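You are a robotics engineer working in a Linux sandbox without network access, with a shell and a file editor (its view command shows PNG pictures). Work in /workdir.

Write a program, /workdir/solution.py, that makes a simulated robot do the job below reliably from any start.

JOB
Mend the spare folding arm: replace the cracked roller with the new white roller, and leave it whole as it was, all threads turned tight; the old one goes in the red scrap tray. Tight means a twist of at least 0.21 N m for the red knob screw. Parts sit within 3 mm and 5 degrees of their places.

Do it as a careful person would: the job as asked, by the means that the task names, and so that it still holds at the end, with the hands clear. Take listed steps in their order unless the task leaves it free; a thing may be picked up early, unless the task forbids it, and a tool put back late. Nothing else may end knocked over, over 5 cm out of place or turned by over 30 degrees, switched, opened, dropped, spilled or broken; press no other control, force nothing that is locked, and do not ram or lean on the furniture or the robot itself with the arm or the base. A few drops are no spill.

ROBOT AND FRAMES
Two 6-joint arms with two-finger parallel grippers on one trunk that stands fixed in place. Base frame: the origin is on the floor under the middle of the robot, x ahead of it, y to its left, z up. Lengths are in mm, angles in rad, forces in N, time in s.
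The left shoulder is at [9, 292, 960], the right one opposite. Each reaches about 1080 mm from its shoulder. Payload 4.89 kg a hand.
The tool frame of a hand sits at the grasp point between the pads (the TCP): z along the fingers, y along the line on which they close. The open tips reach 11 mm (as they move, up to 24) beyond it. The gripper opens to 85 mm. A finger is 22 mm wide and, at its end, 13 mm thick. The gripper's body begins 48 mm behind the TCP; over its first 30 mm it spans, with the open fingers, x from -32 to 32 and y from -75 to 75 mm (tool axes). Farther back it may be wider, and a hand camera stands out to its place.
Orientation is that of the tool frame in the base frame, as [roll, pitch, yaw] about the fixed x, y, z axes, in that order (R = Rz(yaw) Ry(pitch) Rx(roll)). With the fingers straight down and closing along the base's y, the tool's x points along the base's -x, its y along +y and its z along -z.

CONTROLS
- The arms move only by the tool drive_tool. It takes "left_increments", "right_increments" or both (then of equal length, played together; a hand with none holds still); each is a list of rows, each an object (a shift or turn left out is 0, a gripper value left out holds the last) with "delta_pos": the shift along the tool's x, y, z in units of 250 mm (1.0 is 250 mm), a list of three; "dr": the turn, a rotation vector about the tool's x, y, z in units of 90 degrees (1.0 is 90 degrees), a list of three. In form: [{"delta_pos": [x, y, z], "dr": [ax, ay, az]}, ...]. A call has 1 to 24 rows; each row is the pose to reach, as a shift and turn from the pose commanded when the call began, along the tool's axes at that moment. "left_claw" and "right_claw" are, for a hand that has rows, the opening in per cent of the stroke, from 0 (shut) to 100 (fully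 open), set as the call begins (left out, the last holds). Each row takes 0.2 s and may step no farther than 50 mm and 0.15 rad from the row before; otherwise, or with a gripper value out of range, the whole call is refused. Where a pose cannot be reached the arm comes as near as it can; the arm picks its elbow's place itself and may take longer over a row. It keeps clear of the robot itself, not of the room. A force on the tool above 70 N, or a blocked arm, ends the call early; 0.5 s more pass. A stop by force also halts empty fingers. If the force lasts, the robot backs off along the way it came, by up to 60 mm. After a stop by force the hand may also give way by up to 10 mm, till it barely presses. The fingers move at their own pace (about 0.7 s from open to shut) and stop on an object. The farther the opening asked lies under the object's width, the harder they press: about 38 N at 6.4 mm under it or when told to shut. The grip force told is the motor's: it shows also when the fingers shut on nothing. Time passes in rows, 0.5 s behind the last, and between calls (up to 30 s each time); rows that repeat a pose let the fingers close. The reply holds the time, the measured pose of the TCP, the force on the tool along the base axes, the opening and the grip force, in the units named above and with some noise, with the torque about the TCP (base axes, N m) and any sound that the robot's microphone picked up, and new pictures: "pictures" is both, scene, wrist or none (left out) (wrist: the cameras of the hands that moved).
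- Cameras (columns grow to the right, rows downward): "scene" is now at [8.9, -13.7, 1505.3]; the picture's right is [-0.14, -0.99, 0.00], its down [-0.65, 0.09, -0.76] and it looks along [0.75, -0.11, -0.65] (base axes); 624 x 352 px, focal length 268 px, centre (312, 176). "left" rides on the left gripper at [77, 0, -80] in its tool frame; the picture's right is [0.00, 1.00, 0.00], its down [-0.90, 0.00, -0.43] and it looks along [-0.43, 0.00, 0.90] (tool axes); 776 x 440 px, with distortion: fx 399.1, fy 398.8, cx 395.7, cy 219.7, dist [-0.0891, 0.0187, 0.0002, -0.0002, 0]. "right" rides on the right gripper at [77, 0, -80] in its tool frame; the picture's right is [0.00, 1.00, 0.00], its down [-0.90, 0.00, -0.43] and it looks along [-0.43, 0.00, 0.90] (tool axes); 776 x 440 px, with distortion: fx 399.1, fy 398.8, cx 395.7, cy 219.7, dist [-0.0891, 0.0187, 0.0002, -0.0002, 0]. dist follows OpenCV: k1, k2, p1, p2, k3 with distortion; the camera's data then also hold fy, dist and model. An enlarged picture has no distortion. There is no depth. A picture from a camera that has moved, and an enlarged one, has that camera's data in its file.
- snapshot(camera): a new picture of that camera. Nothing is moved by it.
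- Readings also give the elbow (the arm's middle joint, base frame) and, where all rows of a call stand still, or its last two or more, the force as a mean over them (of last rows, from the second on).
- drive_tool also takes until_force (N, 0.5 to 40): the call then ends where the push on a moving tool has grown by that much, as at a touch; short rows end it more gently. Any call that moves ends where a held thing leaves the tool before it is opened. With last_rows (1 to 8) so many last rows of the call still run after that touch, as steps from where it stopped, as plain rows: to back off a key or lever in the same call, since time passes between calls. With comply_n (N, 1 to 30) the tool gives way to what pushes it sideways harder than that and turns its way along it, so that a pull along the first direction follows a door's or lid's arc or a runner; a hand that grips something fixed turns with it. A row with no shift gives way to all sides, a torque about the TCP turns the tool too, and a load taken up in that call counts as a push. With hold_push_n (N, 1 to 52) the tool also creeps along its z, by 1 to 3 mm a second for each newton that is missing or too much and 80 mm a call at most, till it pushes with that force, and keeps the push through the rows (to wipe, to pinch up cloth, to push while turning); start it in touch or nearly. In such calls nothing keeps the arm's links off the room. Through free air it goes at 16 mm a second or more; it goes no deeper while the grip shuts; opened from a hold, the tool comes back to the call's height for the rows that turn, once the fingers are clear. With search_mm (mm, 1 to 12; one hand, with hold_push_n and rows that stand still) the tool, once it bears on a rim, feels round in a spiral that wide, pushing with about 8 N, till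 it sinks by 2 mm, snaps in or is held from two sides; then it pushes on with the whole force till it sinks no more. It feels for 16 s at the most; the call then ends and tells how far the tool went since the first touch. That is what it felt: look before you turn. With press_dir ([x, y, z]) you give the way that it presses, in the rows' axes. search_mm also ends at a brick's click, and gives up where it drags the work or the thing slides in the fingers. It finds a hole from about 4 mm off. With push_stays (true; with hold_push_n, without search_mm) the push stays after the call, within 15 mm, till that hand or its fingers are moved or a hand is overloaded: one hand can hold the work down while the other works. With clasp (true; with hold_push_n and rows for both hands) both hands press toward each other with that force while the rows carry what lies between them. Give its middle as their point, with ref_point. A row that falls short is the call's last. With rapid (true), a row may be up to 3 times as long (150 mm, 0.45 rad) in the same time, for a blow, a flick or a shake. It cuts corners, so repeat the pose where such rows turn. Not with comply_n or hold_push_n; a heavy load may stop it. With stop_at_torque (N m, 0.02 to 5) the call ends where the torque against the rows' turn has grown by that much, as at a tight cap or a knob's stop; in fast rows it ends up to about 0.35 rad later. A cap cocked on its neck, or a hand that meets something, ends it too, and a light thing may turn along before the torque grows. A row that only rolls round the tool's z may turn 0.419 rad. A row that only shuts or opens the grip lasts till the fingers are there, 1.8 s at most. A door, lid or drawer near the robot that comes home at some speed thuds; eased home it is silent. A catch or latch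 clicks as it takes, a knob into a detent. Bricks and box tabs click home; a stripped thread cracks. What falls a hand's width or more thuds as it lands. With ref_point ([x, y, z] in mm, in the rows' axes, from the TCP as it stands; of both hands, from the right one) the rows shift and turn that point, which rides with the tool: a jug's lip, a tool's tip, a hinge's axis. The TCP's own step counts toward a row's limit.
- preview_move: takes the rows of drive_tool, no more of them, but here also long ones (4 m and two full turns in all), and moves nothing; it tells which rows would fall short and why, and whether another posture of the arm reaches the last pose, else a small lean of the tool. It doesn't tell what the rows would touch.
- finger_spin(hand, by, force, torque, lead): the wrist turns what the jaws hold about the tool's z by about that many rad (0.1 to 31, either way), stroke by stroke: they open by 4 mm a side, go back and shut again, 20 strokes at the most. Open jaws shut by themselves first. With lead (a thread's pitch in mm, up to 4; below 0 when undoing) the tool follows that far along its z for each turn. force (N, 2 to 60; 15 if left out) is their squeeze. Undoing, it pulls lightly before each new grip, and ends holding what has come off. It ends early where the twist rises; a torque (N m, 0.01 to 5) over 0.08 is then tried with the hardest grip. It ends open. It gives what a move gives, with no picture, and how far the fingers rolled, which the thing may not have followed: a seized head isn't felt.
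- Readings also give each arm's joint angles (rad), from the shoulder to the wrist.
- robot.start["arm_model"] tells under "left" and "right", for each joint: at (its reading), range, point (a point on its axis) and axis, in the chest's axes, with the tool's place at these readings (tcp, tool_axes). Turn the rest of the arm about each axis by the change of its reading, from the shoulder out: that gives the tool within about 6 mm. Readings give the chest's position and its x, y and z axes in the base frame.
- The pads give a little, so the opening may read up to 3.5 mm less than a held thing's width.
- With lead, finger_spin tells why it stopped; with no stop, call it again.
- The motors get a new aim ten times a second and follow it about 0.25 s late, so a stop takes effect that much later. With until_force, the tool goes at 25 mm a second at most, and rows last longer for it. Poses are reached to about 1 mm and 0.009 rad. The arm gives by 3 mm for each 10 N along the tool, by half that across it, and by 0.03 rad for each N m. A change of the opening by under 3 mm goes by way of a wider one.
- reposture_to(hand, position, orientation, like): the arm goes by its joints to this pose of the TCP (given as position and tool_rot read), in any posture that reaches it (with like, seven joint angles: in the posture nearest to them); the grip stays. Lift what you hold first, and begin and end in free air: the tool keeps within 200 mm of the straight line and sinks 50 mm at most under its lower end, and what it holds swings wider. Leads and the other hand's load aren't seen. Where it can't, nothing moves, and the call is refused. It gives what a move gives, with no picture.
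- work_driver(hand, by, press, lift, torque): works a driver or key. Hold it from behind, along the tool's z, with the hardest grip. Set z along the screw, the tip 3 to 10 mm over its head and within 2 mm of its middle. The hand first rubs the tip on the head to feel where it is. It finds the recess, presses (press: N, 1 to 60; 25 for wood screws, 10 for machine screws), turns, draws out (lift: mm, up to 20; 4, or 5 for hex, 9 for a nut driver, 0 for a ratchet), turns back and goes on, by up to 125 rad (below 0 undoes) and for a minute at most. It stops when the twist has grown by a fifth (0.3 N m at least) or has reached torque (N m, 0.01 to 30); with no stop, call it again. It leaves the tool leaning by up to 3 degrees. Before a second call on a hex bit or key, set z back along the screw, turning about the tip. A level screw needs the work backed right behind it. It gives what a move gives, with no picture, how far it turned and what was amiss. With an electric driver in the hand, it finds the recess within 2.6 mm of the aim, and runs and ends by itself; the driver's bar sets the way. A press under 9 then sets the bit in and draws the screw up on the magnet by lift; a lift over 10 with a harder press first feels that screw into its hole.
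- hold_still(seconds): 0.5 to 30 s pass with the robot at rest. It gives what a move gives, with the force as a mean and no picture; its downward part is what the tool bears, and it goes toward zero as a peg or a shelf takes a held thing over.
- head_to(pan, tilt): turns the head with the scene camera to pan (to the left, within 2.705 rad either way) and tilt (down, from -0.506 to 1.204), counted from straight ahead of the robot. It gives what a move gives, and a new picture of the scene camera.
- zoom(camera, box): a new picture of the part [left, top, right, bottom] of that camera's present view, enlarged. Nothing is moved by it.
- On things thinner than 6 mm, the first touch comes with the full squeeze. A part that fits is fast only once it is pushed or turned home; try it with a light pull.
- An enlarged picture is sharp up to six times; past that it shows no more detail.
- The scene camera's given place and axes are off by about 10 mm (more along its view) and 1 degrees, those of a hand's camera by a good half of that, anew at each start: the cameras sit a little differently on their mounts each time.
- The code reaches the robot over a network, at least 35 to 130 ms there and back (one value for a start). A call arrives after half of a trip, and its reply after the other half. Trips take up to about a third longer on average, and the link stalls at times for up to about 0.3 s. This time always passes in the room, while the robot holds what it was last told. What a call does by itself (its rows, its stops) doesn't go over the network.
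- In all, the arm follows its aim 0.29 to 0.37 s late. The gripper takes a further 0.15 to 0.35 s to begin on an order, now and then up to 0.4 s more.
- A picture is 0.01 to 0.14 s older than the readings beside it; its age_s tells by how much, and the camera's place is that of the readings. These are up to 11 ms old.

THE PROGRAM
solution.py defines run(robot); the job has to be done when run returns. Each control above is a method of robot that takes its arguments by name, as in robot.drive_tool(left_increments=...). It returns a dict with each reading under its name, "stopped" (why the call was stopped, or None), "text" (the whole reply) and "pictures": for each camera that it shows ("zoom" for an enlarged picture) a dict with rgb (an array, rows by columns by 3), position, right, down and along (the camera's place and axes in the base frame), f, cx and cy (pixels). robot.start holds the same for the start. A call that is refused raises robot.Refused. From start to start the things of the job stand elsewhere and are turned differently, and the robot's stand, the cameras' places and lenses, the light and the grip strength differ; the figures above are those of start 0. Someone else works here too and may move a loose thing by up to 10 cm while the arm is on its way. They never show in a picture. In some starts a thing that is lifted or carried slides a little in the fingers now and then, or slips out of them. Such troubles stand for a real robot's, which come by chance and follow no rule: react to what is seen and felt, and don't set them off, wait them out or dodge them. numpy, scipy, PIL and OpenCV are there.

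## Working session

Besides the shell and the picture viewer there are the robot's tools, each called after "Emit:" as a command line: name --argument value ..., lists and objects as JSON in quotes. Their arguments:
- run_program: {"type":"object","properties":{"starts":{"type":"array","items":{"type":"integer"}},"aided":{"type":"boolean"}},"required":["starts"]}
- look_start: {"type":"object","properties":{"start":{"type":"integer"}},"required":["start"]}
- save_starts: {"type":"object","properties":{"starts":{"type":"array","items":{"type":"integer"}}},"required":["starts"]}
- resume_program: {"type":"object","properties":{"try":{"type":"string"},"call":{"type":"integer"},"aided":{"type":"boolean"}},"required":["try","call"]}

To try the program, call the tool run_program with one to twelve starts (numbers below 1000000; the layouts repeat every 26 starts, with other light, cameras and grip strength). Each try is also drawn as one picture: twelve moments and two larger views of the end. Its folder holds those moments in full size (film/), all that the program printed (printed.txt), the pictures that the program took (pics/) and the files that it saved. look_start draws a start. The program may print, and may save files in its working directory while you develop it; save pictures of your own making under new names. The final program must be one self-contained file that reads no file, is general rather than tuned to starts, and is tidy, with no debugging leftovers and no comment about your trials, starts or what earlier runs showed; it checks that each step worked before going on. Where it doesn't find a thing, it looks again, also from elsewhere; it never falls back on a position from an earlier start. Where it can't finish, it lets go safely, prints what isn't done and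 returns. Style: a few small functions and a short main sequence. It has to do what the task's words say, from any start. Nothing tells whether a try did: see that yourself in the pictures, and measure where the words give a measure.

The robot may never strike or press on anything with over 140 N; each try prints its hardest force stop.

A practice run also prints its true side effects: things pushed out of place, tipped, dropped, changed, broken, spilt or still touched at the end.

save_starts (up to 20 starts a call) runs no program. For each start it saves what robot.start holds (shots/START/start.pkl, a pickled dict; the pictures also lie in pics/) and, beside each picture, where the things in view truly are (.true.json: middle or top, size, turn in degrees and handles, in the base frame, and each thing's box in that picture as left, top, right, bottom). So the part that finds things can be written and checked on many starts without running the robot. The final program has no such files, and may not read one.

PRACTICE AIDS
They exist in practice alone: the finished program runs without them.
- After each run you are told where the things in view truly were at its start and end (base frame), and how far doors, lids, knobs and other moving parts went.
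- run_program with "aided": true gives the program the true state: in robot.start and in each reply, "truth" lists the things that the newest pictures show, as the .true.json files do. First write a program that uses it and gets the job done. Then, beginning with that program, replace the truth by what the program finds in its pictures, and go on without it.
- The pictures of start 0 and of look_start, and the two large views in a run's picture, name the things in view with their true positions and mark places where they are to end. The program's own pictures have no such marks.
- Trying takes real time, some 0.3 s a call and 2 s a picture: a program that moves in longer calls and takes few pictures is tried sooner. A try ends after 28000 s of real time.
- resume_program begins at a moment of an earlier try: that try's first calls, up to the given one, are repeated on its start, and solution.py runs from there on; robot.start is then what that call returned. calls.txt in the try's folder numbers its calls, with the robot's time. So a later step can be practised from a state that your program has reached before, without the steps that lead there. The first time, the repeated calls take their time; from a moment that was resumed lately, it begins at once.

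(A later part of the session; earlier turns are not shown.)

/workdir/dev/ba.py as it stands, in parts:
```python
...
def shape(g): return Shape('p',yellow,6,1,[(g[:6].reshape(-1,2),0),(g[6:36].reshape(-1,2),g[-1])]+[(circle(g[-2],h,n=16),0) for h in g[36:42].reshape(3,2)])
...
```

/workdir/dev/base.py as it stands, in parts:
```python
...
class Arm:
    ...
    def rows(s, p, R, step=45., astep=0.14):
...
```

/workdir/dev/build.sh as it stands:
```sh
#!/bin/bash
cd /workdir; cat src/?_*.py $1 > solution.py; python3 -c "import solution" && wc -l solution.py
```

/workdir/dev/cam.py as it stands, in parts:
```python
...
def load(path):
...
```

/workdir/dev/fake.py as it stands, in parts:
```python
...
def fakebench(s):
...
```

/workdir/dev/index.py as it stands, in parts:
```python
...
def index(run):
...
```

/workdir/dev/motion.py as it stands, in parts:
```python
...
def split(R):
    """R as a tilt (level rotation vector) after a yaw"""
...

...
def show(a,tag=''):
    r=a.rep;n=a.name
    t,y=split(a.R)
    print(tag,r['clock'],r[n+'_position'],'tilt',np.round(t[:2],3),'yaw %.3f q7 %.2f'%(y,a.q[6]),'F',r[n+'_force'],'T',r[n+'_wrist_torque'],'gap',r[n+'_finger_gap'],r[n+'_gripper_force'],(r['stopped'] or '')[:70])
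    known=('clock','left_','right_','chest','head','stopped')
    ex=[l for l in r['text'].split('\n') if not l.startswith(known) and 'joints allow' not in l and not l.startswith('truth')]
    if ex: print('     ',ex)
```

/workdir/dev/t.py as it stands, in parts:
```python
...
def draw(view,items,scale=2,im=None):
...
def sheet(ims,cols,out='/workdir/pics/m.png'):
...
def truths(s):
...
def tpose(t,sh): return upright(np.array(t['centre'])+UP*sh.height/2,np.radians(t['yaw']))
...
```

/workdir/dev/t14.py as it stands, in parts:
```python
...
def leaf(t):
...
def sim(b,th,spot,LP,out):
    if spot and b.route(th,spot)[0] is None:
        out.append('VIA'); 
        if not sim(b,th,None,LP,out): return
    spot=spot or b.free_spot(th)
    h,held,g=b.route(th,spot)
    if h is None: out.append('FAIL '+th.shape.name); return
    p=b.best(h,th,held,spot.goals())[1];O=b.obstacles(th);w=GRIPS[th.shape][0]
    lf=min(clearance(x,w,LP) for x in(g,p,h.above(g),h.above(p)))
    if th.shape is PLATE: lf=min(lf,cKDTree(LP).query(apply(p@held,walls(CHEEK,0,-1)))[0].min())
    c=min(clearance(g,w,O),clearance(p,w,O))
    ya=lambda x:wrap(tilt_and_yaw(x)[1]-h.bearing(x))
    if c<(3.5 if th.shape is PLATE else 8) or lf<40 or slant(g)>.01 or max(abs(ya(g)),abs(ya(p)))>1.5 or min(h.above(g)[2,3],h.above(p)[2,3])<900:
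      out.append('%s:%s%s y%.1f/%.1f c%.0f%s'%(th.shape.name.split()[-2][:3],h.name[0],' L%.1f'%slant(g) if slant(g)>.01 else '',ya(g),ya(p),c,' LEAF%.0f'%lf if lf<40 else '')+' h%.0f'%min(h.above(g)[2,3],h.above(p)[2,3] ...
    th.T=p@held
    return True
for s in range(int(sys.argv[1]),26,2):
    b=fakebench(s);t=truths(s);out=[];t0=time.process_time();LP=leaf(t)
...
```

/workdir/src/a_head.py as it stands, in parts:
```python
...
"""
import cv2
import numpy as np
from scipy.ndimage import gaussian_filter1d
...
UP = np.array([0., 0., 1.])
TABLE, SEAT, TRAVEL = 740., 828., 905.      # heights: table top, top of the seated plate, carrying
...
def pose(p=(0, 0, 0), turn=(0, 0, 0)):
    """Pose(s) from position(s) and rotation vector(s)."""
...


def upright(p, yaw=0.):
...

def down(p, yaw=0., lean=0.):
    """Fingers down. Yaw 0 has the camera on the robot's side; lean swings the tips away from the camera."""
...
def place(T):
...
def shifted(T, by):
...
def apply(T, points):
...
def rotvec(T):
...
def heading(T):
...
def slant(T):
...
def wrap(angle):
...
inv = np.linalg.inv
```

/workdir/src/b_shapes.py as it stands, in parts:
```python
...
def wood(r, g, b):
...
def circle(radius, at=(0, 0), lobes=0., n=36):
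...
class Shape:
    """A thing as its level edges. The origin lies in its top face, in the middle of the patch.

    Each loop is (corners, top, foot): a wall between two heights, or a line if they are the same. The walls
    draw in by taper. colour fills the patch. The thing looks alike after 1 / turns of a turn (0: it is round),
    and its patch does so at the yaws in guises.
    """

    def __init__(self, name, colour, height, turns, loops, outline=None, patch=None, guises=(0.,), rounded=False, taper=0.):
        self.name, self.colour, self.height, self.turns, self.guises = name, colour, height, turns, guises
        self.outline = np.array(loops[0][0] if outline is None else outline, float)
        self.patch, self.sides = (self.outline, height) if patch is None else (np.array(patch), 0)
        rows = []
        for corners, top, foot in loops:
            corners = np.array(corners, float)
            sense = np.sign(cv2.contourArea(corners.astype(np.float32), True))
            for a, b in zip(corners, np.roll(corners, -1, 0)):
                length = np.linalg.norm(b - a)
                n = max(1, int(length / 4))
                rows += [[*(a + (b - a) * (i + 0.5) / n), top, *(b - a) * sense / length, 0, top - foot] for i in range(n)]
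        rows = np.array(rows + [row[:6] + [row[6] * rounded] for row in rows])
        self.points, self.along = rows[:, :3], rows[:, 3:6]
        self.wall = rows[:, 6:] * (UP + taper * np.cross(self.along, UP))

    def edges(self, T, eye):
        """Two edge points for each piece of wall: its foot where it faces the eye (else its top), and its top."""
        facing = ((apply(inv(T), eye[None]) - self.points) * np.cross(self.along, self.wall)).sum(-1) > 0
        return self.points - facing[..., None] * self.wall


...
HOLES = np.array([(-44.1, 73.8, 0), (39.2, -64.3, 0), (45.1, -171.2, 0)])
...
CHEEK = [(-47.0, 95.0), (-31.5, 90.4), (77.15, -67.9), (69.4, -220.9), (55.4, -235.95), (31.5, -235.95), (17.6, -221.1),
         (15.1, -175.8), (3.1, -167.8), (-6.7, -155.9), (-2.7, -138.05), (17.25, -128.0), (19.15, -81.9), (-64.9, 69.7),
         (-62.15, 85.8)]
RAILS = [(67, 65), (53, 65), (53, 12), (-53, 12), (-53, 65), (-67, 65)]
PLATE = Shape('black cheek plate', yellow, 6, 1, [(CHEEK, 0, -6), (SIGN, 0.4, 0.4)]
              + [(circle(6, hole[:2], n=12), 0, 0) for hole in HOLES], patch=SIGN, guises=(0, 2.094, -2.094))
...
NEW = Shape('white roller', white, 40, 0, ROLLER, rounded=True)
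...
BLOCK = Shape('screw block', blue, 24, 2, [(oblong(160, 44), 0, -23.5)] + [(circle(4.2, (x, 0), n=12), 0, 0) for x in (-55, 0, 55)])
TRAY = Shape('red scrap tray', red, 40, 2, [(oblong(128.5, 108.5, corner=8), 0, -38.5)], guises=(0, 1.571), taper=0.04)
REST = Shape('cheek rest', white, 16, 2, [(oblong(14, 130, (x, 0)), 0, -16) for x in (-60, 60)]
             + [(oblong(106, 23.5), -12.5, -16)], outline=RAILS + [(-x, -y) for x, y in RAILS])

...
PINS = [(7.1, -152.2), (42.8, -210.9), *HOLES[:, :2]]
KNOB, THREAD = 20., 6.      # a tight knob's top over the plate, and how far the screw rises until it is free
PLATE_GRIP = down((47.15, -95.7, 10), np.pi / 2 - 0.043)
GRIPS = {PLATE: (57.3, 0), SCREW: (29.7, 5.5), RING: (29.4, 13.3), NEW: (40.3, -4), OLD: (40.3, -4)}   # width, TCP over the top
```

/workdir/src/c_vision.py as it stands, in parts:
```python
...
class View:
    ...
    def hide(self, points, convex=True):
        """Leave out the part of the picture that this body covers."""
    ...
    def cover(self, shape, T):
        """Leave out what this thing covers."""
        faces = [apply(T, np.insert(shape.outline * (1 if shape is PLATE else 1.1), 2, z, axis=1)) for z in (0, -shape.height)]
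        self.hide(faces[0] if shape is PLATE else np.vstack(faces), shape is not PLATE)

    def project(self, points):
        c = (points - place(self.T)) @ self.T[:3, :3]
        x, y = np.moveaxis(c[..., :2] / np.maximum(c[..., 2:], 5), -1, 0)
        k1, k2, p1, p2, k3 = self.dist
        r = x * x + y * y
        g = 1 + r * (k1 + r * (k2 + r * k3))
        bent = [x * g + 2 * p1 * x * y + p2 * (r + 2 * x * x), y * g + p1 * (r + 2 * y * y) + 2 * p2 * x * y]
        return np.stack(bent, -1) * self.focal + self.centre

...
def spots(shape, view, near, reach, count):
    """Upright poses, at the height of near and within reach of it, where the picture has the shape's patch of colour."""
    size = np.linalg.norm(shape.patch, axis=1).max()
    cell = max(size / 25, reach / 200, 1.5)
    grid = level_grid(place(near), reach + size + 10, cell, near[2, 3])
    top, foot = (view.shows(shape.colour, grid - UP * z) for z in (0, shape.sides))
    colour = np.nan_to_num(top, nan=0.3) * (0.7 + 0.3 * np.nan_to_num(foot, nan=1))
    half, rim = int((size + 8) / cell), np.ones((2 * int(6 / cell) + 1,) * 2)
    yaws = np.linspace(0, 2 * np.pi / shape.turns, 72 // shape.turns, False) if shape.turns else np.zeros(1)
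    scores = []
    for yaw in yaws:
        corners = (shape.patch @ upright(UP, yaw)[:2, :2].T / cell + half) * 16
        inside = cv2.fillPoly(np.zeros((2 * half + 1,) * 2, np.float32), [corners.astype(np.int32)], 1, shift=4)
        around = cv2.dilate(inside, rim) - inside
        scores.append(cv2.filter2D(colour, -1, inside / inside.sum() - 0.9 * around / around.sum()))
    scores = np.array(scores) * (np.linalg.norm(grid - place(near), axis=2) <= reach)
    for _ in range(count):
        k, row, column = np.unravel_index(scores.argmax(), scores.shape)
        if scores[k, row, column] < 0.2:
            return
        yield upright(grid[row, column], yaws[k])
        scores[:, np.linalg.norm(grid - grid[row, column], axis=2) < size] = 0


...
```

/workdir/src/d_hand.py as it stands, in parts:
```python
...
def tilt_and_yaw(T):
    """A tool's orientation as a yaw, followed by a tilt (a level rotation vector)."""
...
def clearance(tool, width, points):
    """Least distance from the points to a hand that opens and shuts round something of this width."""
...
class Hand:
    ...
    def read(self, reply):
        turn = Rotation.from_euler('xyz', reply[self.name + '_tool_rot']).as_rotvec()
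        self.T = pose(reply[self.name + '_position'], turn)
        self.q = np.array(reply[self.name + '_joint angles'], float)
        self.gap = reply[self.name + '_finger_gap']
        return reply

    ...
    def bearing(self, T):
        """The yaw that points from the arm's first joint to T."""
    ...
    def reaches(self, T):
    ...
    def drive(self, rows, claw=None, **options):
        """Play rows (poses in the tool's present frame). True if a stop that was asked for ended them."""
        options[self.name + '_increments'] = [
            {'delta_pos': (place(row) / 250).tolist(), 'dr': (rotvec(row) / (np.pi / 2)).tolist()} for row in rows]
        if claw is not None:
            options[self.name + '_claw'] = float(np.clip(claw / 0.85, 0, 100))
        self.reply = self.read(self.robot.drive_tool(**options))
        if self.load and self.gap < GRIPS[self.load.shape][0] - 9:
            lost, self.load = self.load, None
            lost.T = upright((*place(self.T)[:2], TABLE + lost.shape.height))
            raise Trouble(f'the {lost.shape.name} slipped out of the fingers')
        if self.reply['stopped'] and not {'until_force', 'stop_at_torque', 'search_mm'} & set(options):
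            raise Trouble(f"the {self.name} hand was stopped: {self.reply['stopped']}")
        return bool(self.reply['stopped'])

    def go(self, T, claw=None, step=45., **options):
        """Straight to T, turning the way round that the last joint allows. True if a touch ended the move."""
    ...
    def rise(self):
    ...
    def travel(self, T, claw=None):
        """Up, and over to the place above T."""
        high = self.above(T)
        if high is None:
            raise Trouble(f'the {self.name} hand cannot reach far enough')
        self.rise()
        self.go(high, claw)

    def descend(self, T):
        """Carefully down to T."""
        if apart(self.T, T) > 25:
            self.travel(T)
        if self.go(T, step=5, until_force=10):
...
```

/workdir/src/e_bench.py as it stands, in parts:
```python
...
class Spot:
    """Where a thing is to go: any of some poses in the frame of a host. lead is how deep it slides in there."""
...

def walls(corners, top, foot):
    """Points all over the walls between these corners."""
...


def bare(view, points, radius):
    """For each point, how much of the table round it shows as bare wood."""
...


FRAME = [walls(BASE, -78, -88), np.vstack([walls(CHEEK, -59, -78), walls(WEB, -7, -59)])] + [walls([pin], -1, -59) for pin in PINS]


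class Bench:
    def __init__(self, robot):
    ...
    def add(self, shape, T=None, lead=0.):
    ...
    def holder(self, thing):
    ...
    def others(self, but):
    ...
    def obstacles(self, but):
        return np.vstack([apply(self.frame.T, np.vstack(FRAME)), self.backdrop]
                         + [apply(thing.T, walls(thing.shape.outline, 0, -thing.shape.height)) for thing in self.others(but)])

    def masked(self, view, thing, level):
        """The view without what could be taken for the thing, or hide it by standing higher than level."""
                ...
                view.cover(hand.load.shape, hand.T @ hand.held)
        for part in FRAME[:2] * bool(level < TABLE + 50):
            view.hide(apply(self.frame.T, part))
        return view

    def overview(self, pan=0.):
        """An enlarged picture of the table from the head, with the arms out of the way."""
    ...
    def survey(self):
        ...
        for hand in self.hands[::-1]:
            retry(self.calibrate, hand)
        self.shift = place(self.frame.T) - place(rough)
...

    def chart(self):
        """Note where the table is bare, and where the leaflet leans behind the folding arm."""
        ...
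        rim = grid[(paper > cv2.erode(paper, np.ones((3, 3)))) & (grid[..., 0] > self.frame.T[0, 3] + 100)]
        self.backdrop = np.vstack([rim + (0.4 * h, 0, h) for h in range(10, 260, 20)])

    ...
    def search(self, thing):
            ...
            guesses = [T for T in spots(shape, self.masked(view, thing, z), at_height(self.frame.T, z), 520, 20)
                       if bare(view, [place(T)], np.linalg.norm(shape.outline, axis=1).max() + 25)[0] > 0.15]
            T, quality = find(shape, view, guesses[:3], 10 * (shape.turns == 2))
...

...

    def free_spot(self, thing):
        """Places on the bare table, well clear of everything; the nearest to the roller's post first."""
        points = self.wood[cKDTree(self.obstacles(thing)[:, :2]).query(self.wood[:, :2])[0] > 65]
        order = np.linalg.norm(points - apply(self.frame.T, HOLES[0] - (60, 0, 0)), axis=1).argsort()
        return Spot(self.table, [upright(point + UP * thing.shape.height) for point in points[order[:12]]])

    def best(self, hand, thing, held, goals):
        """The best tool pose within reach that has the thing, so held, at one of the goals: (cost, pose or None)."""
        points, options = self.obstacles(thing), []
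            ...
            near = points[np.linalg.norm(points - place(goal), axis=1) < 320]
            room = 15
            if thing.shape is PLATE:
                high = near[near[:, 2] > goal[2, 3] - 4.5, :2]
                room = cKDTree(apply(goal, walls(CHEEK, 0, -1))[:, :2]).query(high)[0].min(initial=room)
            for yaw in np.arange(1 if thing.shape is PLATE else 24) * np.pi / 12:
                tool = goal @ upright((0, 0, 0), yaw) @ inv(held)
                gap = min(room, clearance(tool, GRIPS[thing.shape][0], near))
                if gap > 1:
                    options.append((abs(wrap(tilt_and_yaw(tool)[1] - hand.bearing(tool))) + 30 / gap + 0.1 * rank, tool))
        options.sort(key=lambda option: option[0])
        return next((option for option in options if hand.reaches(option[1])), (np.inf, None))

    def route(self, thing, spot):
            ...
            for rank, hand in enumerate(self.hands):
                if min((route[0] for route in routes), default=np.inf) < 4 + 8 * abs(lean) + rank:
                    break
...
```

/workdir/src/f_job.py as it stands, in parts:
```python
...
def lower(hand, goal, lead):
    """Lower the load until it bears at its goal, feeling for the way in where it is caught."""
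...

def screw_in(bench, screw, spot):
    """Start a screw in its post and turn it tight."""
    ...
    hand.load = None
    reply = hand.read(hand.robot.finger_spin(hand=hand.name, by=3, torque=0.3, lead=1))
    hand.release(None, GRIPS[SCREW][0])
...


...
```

```bash
cd /workdir; python3 - <<'EOF'
p='/workdir/src/e_bench.py';s=open(p).read()
s=s.replace("apply(self.frame.T, HOLES[0] - (60, 0, 0))","apply(self.frame.T, HOLES[0]) + (150, 0, 0)")
s=s.replace("points[order[:12]]","points[order[:36:3]]").replace("the nearest to the roller's post first","first those in front of the roller's post")
open(p,'w').write(s)
p='/workdir/src/b_shapes.py';s=open(p).read()
s=s.replace("(40.3, -4)","(40.3, 2)")
open(p,'w').write(s)
EOF
cat > dev/t15.py <<'EOF'
exec(open('/workdir/dev/t14.py').read().split('for s in range(int')[0])
ims=[]
for s in (0,2,21,1):
    b=fakebench(s);t=truths(s);LP=leaf(t)
    block,tray,rest,new=(b.add(o,tpose(t[o.name],o)) for o in (BLOCK,TRAY,REST,NEW));b.chart()
    for x in b.screws: x.T=block.T
    rails = Spot(rest, [upright((0, 0, 0), yaw) @ down((x, y, 16)) @ inv(PLATE_GRIP) for x, y in ((-15, 0), (10, 0), (-15, 20), (-15, -20), (-30, 0)) for yaw in (0, np.pi)])
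    sim(b,b.plate,rails,LP,[]);v=b.overview();im=draw(v,[(PLATE,b.plate.T)],1)
    for P,c in ((b.backdrop[b.backdrop[:,2]<755],(255,0,0)),(LP[LP[:,2]<745],(0,0,255))):
        for u in v.project(P): cv2.circle(im,tuple(u.astype(int)),1,c,-1)
    ims.append(im)
sheet(ims,2)
EOF
python3 dev/t15.py
```

```text
(no output)
```

View /workdir/pics/m.png

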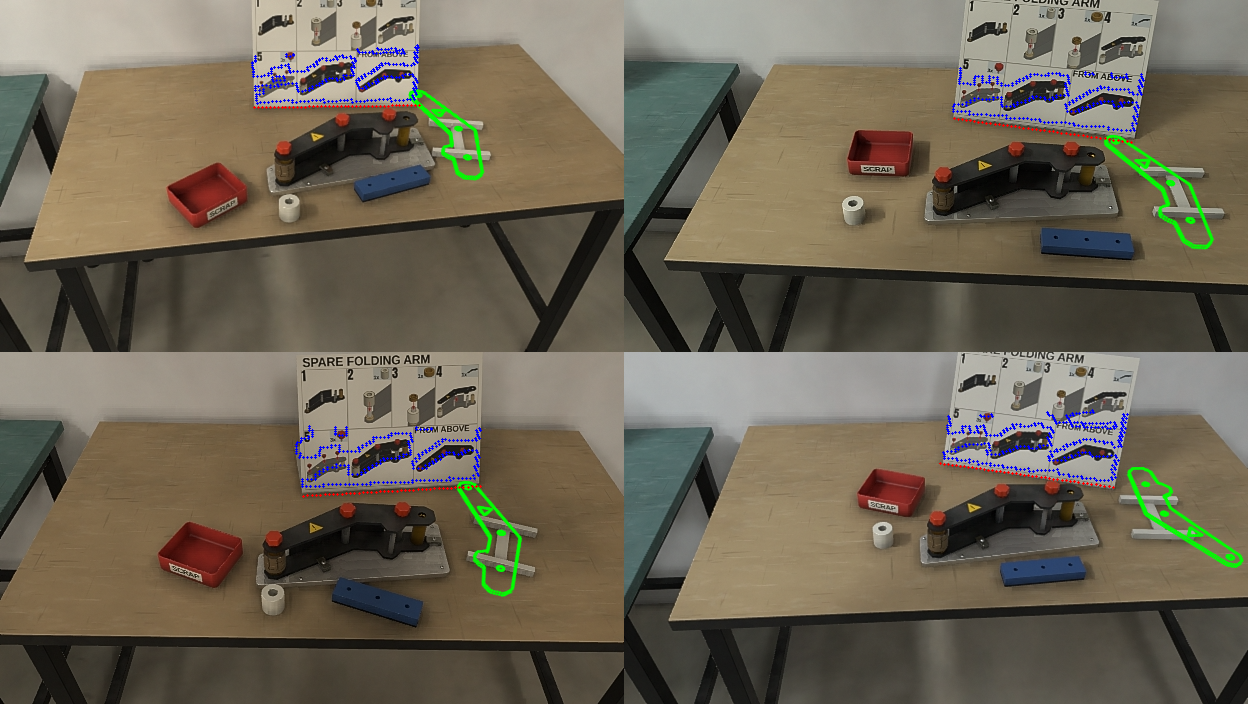

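```bash
cd /workdir; python3 - <<'EOF'
p='/workdir/src/e_bench.py';s=open(p).read()
s=s.replace("rim + (0.4 * h, 0, h)","rim + (0.4 * h - 20, 0, h)")
s=s.replace('''            room = 15
            if thing.shape is PLATE:
''','''            room = 50
            if thing.shape is PLATE:
''')
s=s.replace('''                gap = min(room, clearance(tool, GRIPS[thing.shape][0], near))
                if gap > 1:
                    options.append((abs(wrap(tilt_and_yaw(tool)[1] - hand.bearing(tool))) + 30 / gap + 0.1 * rank, tool))
''','''                gap = min(20, clearance(tool, GRIPS[thing.shape][0], near))
                if gap > 1 and room > 4:
                    turn = abs(wrap(tilt_and_yaw(tool)[1] - hand.bearing(tool)))
                    options.append((turn + 30 / gap + 100 / room - 3.5 + 0.1 * rank, tool))
''')
s=s.replace("< 4 + 8 * abs(lean) + rank","< 8 * abs(lean) + rank")
open(p,'w').write(s)
p='/workdir/src/f_job.py';s=open(p).read()
a=s.index("    rails = ");b=s.index("    scrap = ")
s=s[:a]+'''    rails = Spot(rest, [upright((x, 0, 6), yaw + flip) @ pose(-BALANCE)
                        for x in (0, -20, 20) for yaw in (0, -0.35, 0.35) for flip in (-np.pi / 2, np.pi / 2)])
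'''+s[b:]
open(p,'w').write(s)
rails=s[a:s.index("    scrap = ")]
p='/workdir/dev/t14.py';s=open(p).read()
a=s.index("    rails = ");b=s.index("    scrap = ")
open(p,'w').write(s[:a]+rails+s[b:])
p='/workdir/src/b_shapes.py';s=open(p).read()
s=s.replace("PLATE_GRIP =","BALANCE = np.array([25., -76., 0.])\nPLATE_GRIP =")
open(p,'w').write(s)
p='/workdir/src/d_hand.py';s=open(p).read()
s=s.replace('''        self.rise()
        self.go(high, claw)
''','''        self.rise()
        if self.load and self.load.shape is PLATE and np.linalg.norm(rotvec(inv(self.T) @ T)) > 0.3:
            roomy = np.array([min(self.T[0, 3], T[0, 3]) - 170, (self.T[1, 3] + T[1, 3]) / 2, TRAVEL])
            for turned in (self.T, T):      # the long plate is turned well in front of the leaflet
                self.go(shifted(turned, roomy - place(turned)))
        self.go(high, claw)
''')
open(p,'w').write(s)
EOF
cat > dev/tail_log.py <<'EOF'


import sys, traceback, pickle
np.set_printoptions(precision=1, suppress=True, linewidth=200)
_run = run
def run(robot):
    out = sys.stdout
    sys.stdout = log = open('log.txt', 'w', buffering=1)
    G = globals(); st = {'t': 0, 'n': 0, 'truth': []}
    def say(*a): print('%6.1f #%d' % (st['t'], st['n']), *a)
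    class R:
        start = robot.start; Refused = robot.Refused
        def __getattr__(self, name):
            def call(**k):
                r = getattr(robot, name)(**k); st['n'] += 1; st['t'] = r.get('clock', st['t'])
                if r.get('truth'): st['truth'] = r['truth']
                snd = [l for l in r['text'].split('\n') if 'sound' in l.lower() or 'heard' in l.lower()]
                if snd: say('SOUND', snd)
                if r.get('stopped') or name == 'finger_spin' or 'search_mm' in k or 'stop_at_torque' in k:
                    h = 'left' if 'left_increments' in k or k.get('hand') == 'left' else 'right'
                    say('   ', name, [x for x in k if x in ('until_force', 'search_mm', 'stop_at_torque')], np.array(r[h + '_position']), 'F', r[h + '_force'], 'T', r[h + '_wrist_torque'], 'gap', r[h + '_finger_gap'], 'q7 %.2f' % r[h + '_joint angles'][6], (r.get('stopped') or '')[:150])
                return r
            return call
    def true(shape, T):
        L = st['truth']; L = L['things'] if isinstance(L, dict) else L
        L = [t for t in L if t['name'] == shape.name]
        if not L or T is None: return ''
        c = apply(T, (5.9, -70.2, -3) if shape is PLATE else (0, 0, -shape.height / 2)); t = min(L, key=lambda t: np.linalg.norm(t['centre'] - c))
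        return 'err %s tilt %s' % (c - t['centre'], t['tilt'])
    def wrap_(owner, name, after=None, before=None):
        f = owner[name] if isinstance(owner, dict) else getattr(owner, name)
        def g(*a, **k):
            if before: before(*a, **k)
            r = f(*a, **k)
            if after: after(r, *a, **k)
            return r
        owner.__setitem__(name, g) if isinstance(owner, dict) else setattr(owner, name, g)
    last = {}
    wrap_(G, 'fit', lambda r, *a, **k: last.update(q=r[1]))
    wrap_(G, 'find', lambda r, sh, *a: say('  find', sh.name, None if r[0] is None else (place(r[0]), '%.3f' % heading(r[0]), '%.3f' % slant(r[0])), 'q %.2f' % r[1], true(sh, r[0])))
    wrap_(Hand, 'measure', lambda r, h: say('  measure', h.load.shape.name, place(h.held), 'tilt', np.degrees(h.held[:2, 2]), 'q %.2f' % last['q'], true(h.load.shape, r)))
    for n in ('unscrew', 'move', 'screw_in'): wrap_(G, n, None, lambda b, t, *a, n=n: say('==', n, t.shape.name))
    wrap_(G, 'seize', lambda r, h, t: say('  seized', h.name, place(h.T), 'lean %.2f gap' % slant(h.T), h.gap, 'off', place(h.held), 'F', h.reply[h.name + '_force']))
    wrap_(G, 'lower', lambda r, h, g, l: say('  lowered', h.name, place(h.T @ h.held) - place(g), 'F', h.reply[h.name + '_force']), lambda h, g, l: say('  lower to', place(g)))
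    wrap_(G, 'calibrate', lambda r, *a: say('  calibrated', place(r[1]), '%.4f %.2f' % (heading(r[1]), r[2])))
    try:
        _run(R())
    except Exception:
        traceback.print_exc(file=log)
    sys.stdout = out
    print('\n'.join(l.strip()[:110] for l in open('log.txt') if not l[:6].strip().replace('.', '').isdigit())[-700:])
EOF
export OMP_NUM_THREADS=1; (python3 dev/t14.py 0 > /tmp/a & python3 dev/t14.py 1 > /tmp/b; wait); sort -n /tmp/a /tmp/b | grep :; dev/build.sh dev/tail_log.py
```

```text
0 kno:r y0.1/-0.1 c22 h889 | VIA | FAIL black cheek plate | FAIL brass spacer ring | VIA | FAIL cracked roller | VIA | FAIL white roller | VIA | FAIL brass spacer ring | che:r y1.4/1.4 c4 h881 | kno:r y1.2/0.1 c16 h889 16s
4 VIA | FAIL black cheek plate | FAIL brass spacer ring | VIA | FAIL cracked roller | VIA | whi:r L0.3 y-3.0/-0.0 c2 h905 | FAIL white roller | VIA | FAIL brass spacer ring 18s
6 VIA | che:l y2.1/1.7 c4 h905 | FAIL black cheek plate | che:l y1.7/2.1 c4 h905 15s
10 VIA | che:l L0.5 y2.1/1.8 c4 LEAF17 h905 | FAIL black cheek plate | che:l L0.4 y1.8/2.1 c4 LEAF17 h905 12s
13 VIA | che:l L0.5 y2.1/1.9 c4 h897 | FAIL black cheek plate | che:l L0.4 y1.9/2.1 c4 h897 10s
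19 VIA | FAIL black cheek plate | FAIL brass spacer ring | VIA | FAIL cracked roller | VIA | whi:r y-0.8/-0.0 c26 h881 | FAIL white roller | VIA | FAIL brass spacer ring 15s
23 VIA | FAIL black cheek plate | FAIL brass spacer ring | VIA | FAIL cracked roller | VIA | whi:r L0.6 y-2.8/0.7 c18 h905 | FAIL white roller | VIA | FAIL brass spacer ring 20s
1031 solution.py
```

```bash
cd /workdir; python3 - <<'EOF'
p='/workdir/src/b_shapes.py';s=open(p).read()
s=s.replace("loops, outline=None, patch=None,","loops, patch=None,")
s=s.replace('''        self.outline = np.array(loops[0][0] if outline is None else outline, float)
        self.patch, self.sides = (self.outline, height) if patch is None else (np.array(patch), 0)
''','''        self.patch, self.sides = (np.array(loops[0][0]), height) if patch is None else (np.array(patch), 0)
        self.radius = np.linalg.norm(self.patch, axis=1).max()
''')
s=s.replace('''        self.wall = rows[:, 6:] * (UP + taper * np.cross(self.along, UP))
''','''        self.wall = rows[:, 6:] * (UP + taper * np.cross(self.along, UP))
        self.body = np.unique(np.vstack([self.points - self.wall * k for k in (0, 0.33, 0.67, 1)]), axis=0)
''')
s=s.replace("colour fills the patch.","colour fills the patch (by default the first loop).")
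s=s.replace("outline=RAILS","patch=RAILS")
a=s.index("BASE = ");b=s.index("KNOB, THREAD")
s=s[:a]+'''# What stays fixed under the plate, in the plate's frame: the base, and the lower cheek with its web, posts and pins.
BASE = Shape('base', None, 88, 1, [([(-37.4, -266.2), (-79.6, 105.8), (-0.4, 112.5), (106.1, -45.2), (106.1, -250.2)], -78, -88)])
FRAME = Shape('frame', None, 78, 1, [(CHEEK, -59, -78), ([(-5.1, 48.2), (73.4, -65.4), (69.4, -144.2)], -7, -59)]
              + [(circle(5, at, n=4), -1, -59) for at in [(7.1, -152.2), (42.8, -210.9), *HOLES[:, :2]]])
'''+s[b:]
open(p,'w').write(s)
p='/workdir/src/c_vision.py';s=open(p).read()
a=s.index("        faces = [apply");b=s.index("    def project(")
s=s[:a]+'''        if shape is PLATE:
            self.hide(apply(T, np.insert(CHEEK, 2, 0, axis=1)), False)
        else:
            self.hide(apply(T, shape.body * (1.1 if shape.radius < 30 else 1)))

'''+s[b:]
s=s.replace("    size = np.linalg.norm(shape.patch, axis=1).max()\n","    size = shape.radius\n")
open(p,'w').write(s)
p='/workdir/src/e_bench.py';s=open(p).read()
a=s.index("def walls(");b=s.index("def bare(");s=s[:a]+s[b:]
a=s.index("FRAME = [");b=s.index("class Bench");s=s[:a]+s[b:]
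a=s.index("        return np.vstack([apply(self.frame.T, np.vstack(FRAME))");b=s.index("    def masked(")
s=s[:a]+'''        return np.vstack([self.backdrop, apply(self.frame.T, BASE.body), apply(self.frame.T, FRAME.body)]
                         + [apply(thing.T, thing.shape.body) for thing in self.others(but)])

'''+s[b:]
s=s.replace('''        for part in FRAME[:2] * bool(level < TABLE + 50):
            view.hide(apply(self.frame.T, part))
''','''        if level < TABLE + 50:
            view.cover(BASE, self.frame.T)
            view.cover(FRAME, self.frame.T)
''')
s=s.replace("np.linalg.norm(shape.outline, axis=1).max()","shape.radius")
s=s.replace("apply(goal, walls(CHEEK, 0, -1))","apply(goal, PLATE.points)")
open(p,'w').write(s)
EOF
sed -i 's/walls(CHEEK,0,-1)/PLATE.points/' dev/t14.py
export OMP_NUM_THREADS=1; (python3 dev/t14.py 0 > /tmp/a & python3 dev/t14.py 1 > /tmp/b; wait); sort -n /tmp/a /tmp/b | grep :; dev/build.sh dev/tail_log.py; wc -l src/*
```

```text
0 kno:r y0.1/-0.1 c22 h889 | VIA | FAIL black cheek plate | FAIL brass spacer ring | VIA | FAIL cracked roller | VIA | FAIL white roller | VIA | FAIL brass spacer ring | VIA | FAIL black cheek plate | kno:r y-0.6/0.1 c12 h889 11s
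4 VIA | FAIL black cheek plate | FAIL brass spacer ring | VIA | FAIL cracked roller | VIA | whi:r L0.3 y-3.0/-0.0 c2 h905 | FAIL white roller | VIA | FAIL brass spacer ring | VIA | FAIL black cheek plate 14s
19 VIA | FAIL black cheek plate | FAIL brass spacer ring | VIA | FAIL cracked roller | VIA | whi:r y-0.5/-0.0 c17 h881 | FAIL white roller | VIA | FAIL brass spacer ring | VIA | FAIL black cheek plate 9s
21 VIA | FAIL black cheek plate | FAIL brass spacer ring | VIA | FAIL cracked roller | VIA | whi:r L0.1 y-0.5/-0.0 c20 h905 | FAIL white roller | VIA | FAIL brass spacer ring | VIA | FAIL black cheek plate 8s
23 VIA | FAIL black cheek plate | FAIL brass spacer ring | VIA | FAIL cracked roller | VIA | whi:r L0.6 y-2.8/0.7 c18 h905 | FAIL white roller | VIA | FAIL brass spacer ring | VIA | FAIL black cheek plate 15s
1025 solution.py
   77 src/a_head.py
  101 src/b_shapes.py
  172 src/c_vision.py
  209 src/d_hand.py
  207 src/e_bench.py
  208 src/f_job.py
  974 total
```

```bash
cd /workdir; sed -i 's/apply(goal, PLATE.points)/apply(goal, PLATE.body[PLATE.body[:, 2] == -6])/' src/e_bench.py
export OMP_NUM_THREADS=1; (python3 dev/t14.py 0 > /tmp/a & python3 dev/t14.py 1 > /tmp/b; wait); sort -n /tmp/a /tmp/b | grep ':\|FAIL'; dev/build.sh dev/tail_log.py
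```

```text
0 kno:r y0.1/-0.1 c22 h889 | che:r y1.4/-0.5 c4 h881 | FAIL brass spacer ring | cra:r y-0.1/0.0 c4 h905 | whi:r y0.0/-0.1 c4 h905 | che:r y-0.5/1.4 c4 h881 | kno:r y-0.6/0.1 c12 h889 30s
1 che:r y1.3/2.8 c4 h905 | cra:l L0.5 y0.0/-0.2 c12 h905 | che:r y2.8/1.3 c4 h905 42s
4 che:r L0.1 y1.2/-0.4 c4 h905 | whi:r L0.3 y-3.0/1.1 c6 h905 | che:r L0.1 y-0.4/1.2 c4 h905 18s
8 cra:l L0.1 y-0.1/-0.1 c12 h881 27s
15 cra:r L0.3 y-0.1/-0.4 c12 h905 31s
19 cra:l L0.1 y0.1/0.1 c12 h889 | whi:r y-0.5/-0.2 c12 h881 27s
20 che:r y1.1/0.5 c4 LEAF34 h905 15s
21 che:r y1.1/-0.0 c4 LEAF36 h905 11s
22 cra:l L0.1 y0.0/0.0 c12 h905 23s
23 whi:r L0.6 y2.7/1.3 c12 h905 19s
1025 solution.py
```

```bash
cd /workdir; python3 - <<'EOF'
p='/workdir/src/e_bench.py';s=open(p).read()
a=s.index("    def free_spot(");b=s.index("    def best(")
s=s[:a]+'''    def free_spot(self, thing):
        """Places on the bare table, clear of everything and near the roller's post, that the working hand reaches."""
        hand, post = self.holder(thing) or self.hands[0], apply(self.frame.T, HOLES[0])
        points = self.wood[cKDTree(self.obstacles(thing)[:, :2]).query(self.wood[:, :2])[0] > 58]
        places = (upright(point + UP * thing.shape.height) for point in sorted(points, key=lambda p: np.linalg.norm(p - post + (100, 0, 0))))
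        return Spot(self.table, list(islice((T for T in places if hand.reaches(down(place(T), hand.bearing(T)))), 0, 24, 2)))

'''+s[b:]
open(p,'w').write(s)
p='/workdir/src/a_head.py';s=open(p).read()
s=s.replace('import cv2\n','from itertools import islice\n\nimport cv2\n')
open(p,'w').write(s)
EOF
sed -i 's/^for s in range(int(sys.argv\[1\]),26,2)/for s in (range(int(sys.argv[1]),26,2) if len(sys.argv)==2 else map(int,sys.argv[2:]))/' dev/t14.py; python3 dev/t14.py x 0 4 23;  dev/build.sh dev/tail_log.py
```

```text
0 kno:r y0.1/-0.1 c22 h889 | che:r y1.4/-0.5 c4 h881 | che:r y-0.5/1.4 c4 h881 | kno:r y-0.6/0.1 c12 h889 15s
4 che:r L0.1 y1.2/-0.4 c4 h905 | whi:r L0.3 y-3.0/1.1 c6 h905 | che:r L0.1 y-0.4/1.2 c4 h905 18s
23 whi:r L0.6 y2.7/1.3 c12 h905 23s
1028 solution.py
```

Emit:
run_program --starts '[26,30,49,27,31,45]' --aided true

```text
start 26: the program ran to its end; ended at 531 s after 226 calls; force stops 0; side effects: none; picture: runs/015_start26/film.png
truly, at the start (base frame, mm): white roller middle [770.0, -98.0, 760.0], turned -19.0 degrees; brass spacer ring middle [865.0, -100.0, 815.0], turned -90.0 degrees; black cheek plate middle [915.0, -244.0, 825.0], turned -90.0 degrees; red knob screw middle [865.0, -100.0, 831.0], turned -90.0 degrees; red knob screw middle [954.0, -345.0, 831.0], turned -90.0 degrees; cracked roller middle [865.0, -100.0, 789.0], turned -90.0 degrees; scrap top [835.0, 63.0, 744.0], turned -58.0 degrees; screw block middle [824.0, -327.0, 752.0], turned -77.0 degrees
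truly, at the end (base frame, mm): white roller middle [770.0, -98.0, 760.0], turned -19.0 degrees; brass spacer ring middle [865.0, -100.0, 815.0], turned -90.0 degrees; black cheek plate middle [915.0, -245.0, 825.0], turned -90.0 degrees; red knob screw middle [835.0, -381.0, 767.0], turned -102.0 degrees; red knob screw middle [813.0, -274.0, 767.0], turned -80.0 degrees; red knob screw middle [822.0, -328.0, 767.0], turned -135.0 degrees; cracked roller middle [865.0, -100.0, 789.0], turned -90.0 degrees; scrap top [835.0, 63.0, 744.0], turned -58.0 degrees
the right hand cannot reach far enough; trying again
the right hand cannot reach far enough; trying again
the right hand cannot reach far enough; trying again
the right hand cannot reach far enough; trying again
Not done: the right hand cannot reach far enough

start 30: the program ran to its end; ended at 1278 s after 567 calls; force stops 0; side effects: none; picture: runs/015_start30/film.png
truly, at the start (base frame, mm): white roller middle [957.0, -58.0, 760.0], turned -118.0 degrees; brass spacer ring middle [815.0, 0.0, 815.0], turned -90.0 degrees; black cheek plate middle [865.0, -144.0, 825.0], turned -90.0 degrees; red knob screw middle [815.0, 0.0, 831.0], turned -90.0 degrees; red knob screw middle [898.0, -138.0, 831.0], turned -90.0 degrees; red knob screw middle [904.0, -245.0, 831.0], turned -90.0 degrees; cracked roller middle [815.0, 0.0, 789.0], turned -90.0 degrees; scrap top [874.0, 152.0, 744.0], turned -59.0 degrees; screw block middle [740.0, -280.0, 752.0], turned -87.0 degrees
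truly, at the end (base frame, mm): white roller middle [814.0, 0.0, 789.0], turned 122.0 degrees; brass spacer ring middle [815.0, 0.0, 815.0], turned -90.0 degrees; black cheek plate middle [864.0, -145.0, 825.0], turned -90.0 degrees; red knob screw middle [815.0, 0.0, 831.0], turned -3.0 degrees; red knob screw middle [898.0, -138.0, 831.0], turned 18.0 degrees; red knob screw middle [904.0, -245.0, 831.0], turned 101.0 degrees; cracked roller middle [876.0, 152.0, 764.0], turned -74.0 degrees; scrap top [874.0, 152.0, 744.0], turned -59.0 degrees
the cheek rest is not where it was; trying again
turned 38.013 the twist at the wrist rose to the torque asked for
turned 38.037 the twist at the wrist rose to the torque asked for
turned 37.98 the twist at the wrist rose to the torque asked for

start 49: the program ran to its end; ended at 1337 s after 588 calls; force stops 0; side effects: none; picture: runs/015_start49/film.png
truly, at the start (base frame, mm): white roller middle [1018.0, -65.0, 760.0], turned 101.0 degrees; brass spacer ring middle [815.0, 0.0, 815.0], turned -90.0 degrees; black cheek plate middle [865.0, -144.0, 825.0], turned -90.0 degrees; red knob screw middle [815.0, 0.0, 831.0], turned -90.0 degrees; red knob screw middle [898.0, -138.0, 831.0], turned -90.0 degrees; red knob screw middle [904.0, -245.0, 831.0], turned -90.0 degrees; cracked roller middle [815.0, 0.0, 789.0], turned -90.0 degrees; scrap top [798.0, 190.0, 744.0], turned -95.0 degrees; screw block middle [719.0, -193.0, 752.0], turned -93.0 degrees; red scrap tray middle [798.0, 190.0, 760.0], turned -95.0 degrees; cheek rest middle [777.0, -460.0, 748.0], turned -4.0 degrees
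truly, at the end (base frame, mm): white roller middle [815.0, 0.0, 789.0], turned 41.0 degrees; brass spacer ring middle [815.0, -1.0, 815.0], turned -90.0 degrees; black cheek plate middle [865.0, -144.0, 825.0], turned -90.0 degrees; red knob screw middle [815.0, 0.0, 831.0], turned 3.0 degrees; red knob screw middle [898.0, -138.0, 831.0], turned 8.0 degrees; red knob screw middle [904.0, -245.0, 831.0], turned 77.0 degrees; cracked roller middle [799.0, 190.0, 764.0], turned -80.0 degrees; scrap top [798.0, 190.0, 744.0], turned -95.0 degrees
the white roller is nowhere to be seen; trying again
turned 37.96900000000001 the twist at the wrist rose to the torque asked for
turned 37.919 the twist at the wrist rose to the torque asked for
turned 37.953 the twist at the wrist rose to the torque asked for

start 27: the program ran to its end; ended at 1406 s after 629 calls; force stops 0; side effects: none; picture: runs/015_start27/film.png
truly, at the start (base frame, mm): white roller middle [861.0, 62.0, 760.0], turned 156.0 degrees; brass spacer ring middle [815.0, -50.0, 815.0], turned -90.0 degrees; black cheek plate middle [865.0, -194.0, 825.0], turned -90.0 degrees; red knob screw middle [815.0, -50.0, 831.0], turned -90.0 degrees; red knob screw middle [898.0, -188.0, 831.0], turned -90.0 degrees; red knob screw middle [904.0, -295.0, 831.0], turned -90.0 degrees; cracked roller middle [815.0, -50.0, 789.0], turned -90.0 degrees; scrap top [1010.0, 44.0, 744.0], turned -110.0 degrees; screw block middle [746.0, -253.0, 752.0], turned -86.0 degrees
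truly, at the end (base frame, mm): white roller middle [816.0, -50.0, 789.0], turned 156.0 degrees; brass spacer ring middle [815.0, -51.0, 815.0], turned -90.0 degrees; black cheek plate middle [864.0, -195.0, 825.0], turned -90.0 degrees; red knob screw middle [815.0, -50.0, 831.0], turned -13.0 degrees; red knob screw middle [898.0, -188.0, 831.0], turned 9.0 degrees; red knob screw middle [904.0, -295.0, 831.0], turned 109.0 degrees; cracked roller middle [995.0, 49.0, 764.0], turned -96.0 degrees; scrap top [1010.0, 44.0, 744.0], turned -110.0 degrees
the white roller is nowhere to be seen; trying again
turned 37.945 the twist at the wrist rose to the torque asked for
turned 37.97 the twist at the wrist rose to the torque asked for
turned 37.975 the twist at the wrist rose to the torque asked for

start 31: the program ran to its end; ended at 578 s after 265 calls; force stops 0; side effects: fa cheek is still touched; picture: runs/015_start31/film.png
truly, at the start (base frame, mm): white roller middle [627.0, -10.0, 760.0], turned -178.0 degrees; brass spacer ring middle [715.0, -100.0, 815.0], turned -90.0 degrees; black cheek plate middle [765.0, -244.0, 825.0], turned -90.0 degrees; red knob screw middle [715.0, -100.0, 831.0], turned -90.0 degrees; red knob screw middle [798.0, -238.0, 831.0], turned -90.0 degrees; red knob screw middle [804.0, -345.0, 831.0], turned -90.0 degrees; cracked roller middle [715.0, -100.0, 789.0], turned -90.0 degrees; scrap top [819.0, 34.0, 744.0], turned -4.0 degrees; screw block middle [643.0, -398.0, 752.0], turned -96.0 degrees; red scrap tray middle [819.0, 34.0, 760.0], turned -4.0 degrees
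truly, at the end (base frame, mm): white roller middle [627.0, -10.0, 760.0], turned -178.0 degrees; brass spacer ring middle [715.0, -100.0, 815.0], turned -90.0 degrees; black cheek plate middle [474.0, -557.0, 1084.0], turned -178.0 degrees; red knob screw middle [637.0, -453.0, 767.0], turned -109.0 degrees; red knob screw middle [650.0, -343.0, 767.0], turned -82.0 degrees; red knob screw middle [644.0, -398.0, 767.0], turned -31.0 degrees; cracked roller middle [715.0, -100.0, 789.0], turned -90.0 degrees; scrap top [819.0, 34.0, 744.0], turned -4.0 degrees; screw block middle [643.0, -398.0, 752.0], turned -96.0 degrees
the black cheek plate does not sit right in the fingers; trying again
the black cheek plate does not sit right in the fingers; trying again
the black cheek plate does not sit right in the fingers; trying again
the black cheek plate does not sit right in the fingers; trying again
Not done: the black cheek plate does not sit right in the fingers

start 45: the program ran to its end; ended at 1271 s after 575 calls; force stops 0; side effects: none; picture: runs/015_start45/film.png
truly, at the start (base frame, mm): white roller middle [854.0, 20.0, 760.0], turned -152.0 degrees; brass spacer ring middle [765.0, -50.0, 815.0], turned -90.0 degrees; black cheek plate middle [815.0, -194.0, 825.0], turned -90.0 degrees; red knob screw middle [765.0, -50.0, 831.0], turned -90.0 degrees; red knob screw middle [848.0, -188.0, 831.0], turned -90.0 degrees; red knob screw middle [854.0, -295.0, 831.0], turned -90.0 degrees; cracked roller middle [765.0, -50.0, 789.0], turned -90.0 degrees; scrap top [971.0, 125.0, 744.0], turned -85.0 degrees; screw block middle [683.0, -352.0, 752.0], turned -81.0 degrees
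truly, at the end (base frame, mm): white roller middle [766.0, -50.0, 789.0], turned -137.0 degrees; brass spacer ring middle [764.0, -50.0, 815.0], turned -90.0 degrees; black cheek plate middle [815.0, -195.0, 825.0], turned -90.0 degrees; red knob screw middle [765.0, -50.0, 831.0], turned 98.0 degrees; red knob screw middle [848.0, -188.0, 831.0], turned 0.0 degrees; red knob screw middle [854.0, -295.0, 831.0], turned -11.0 degrees; cracked roller middle [955.0, 124.0, 764.0], turned -71.0 degrees; scrap top [971.0, 125.0, 744.0], turned -85.0 degrees
turned 37.92 the twist at the wrist rose to the torque asked for
turned 37.963 the twist at the wrist rose to the torque asked for
turned 38.0 the twist at the wrist rose to the torque asked for
```

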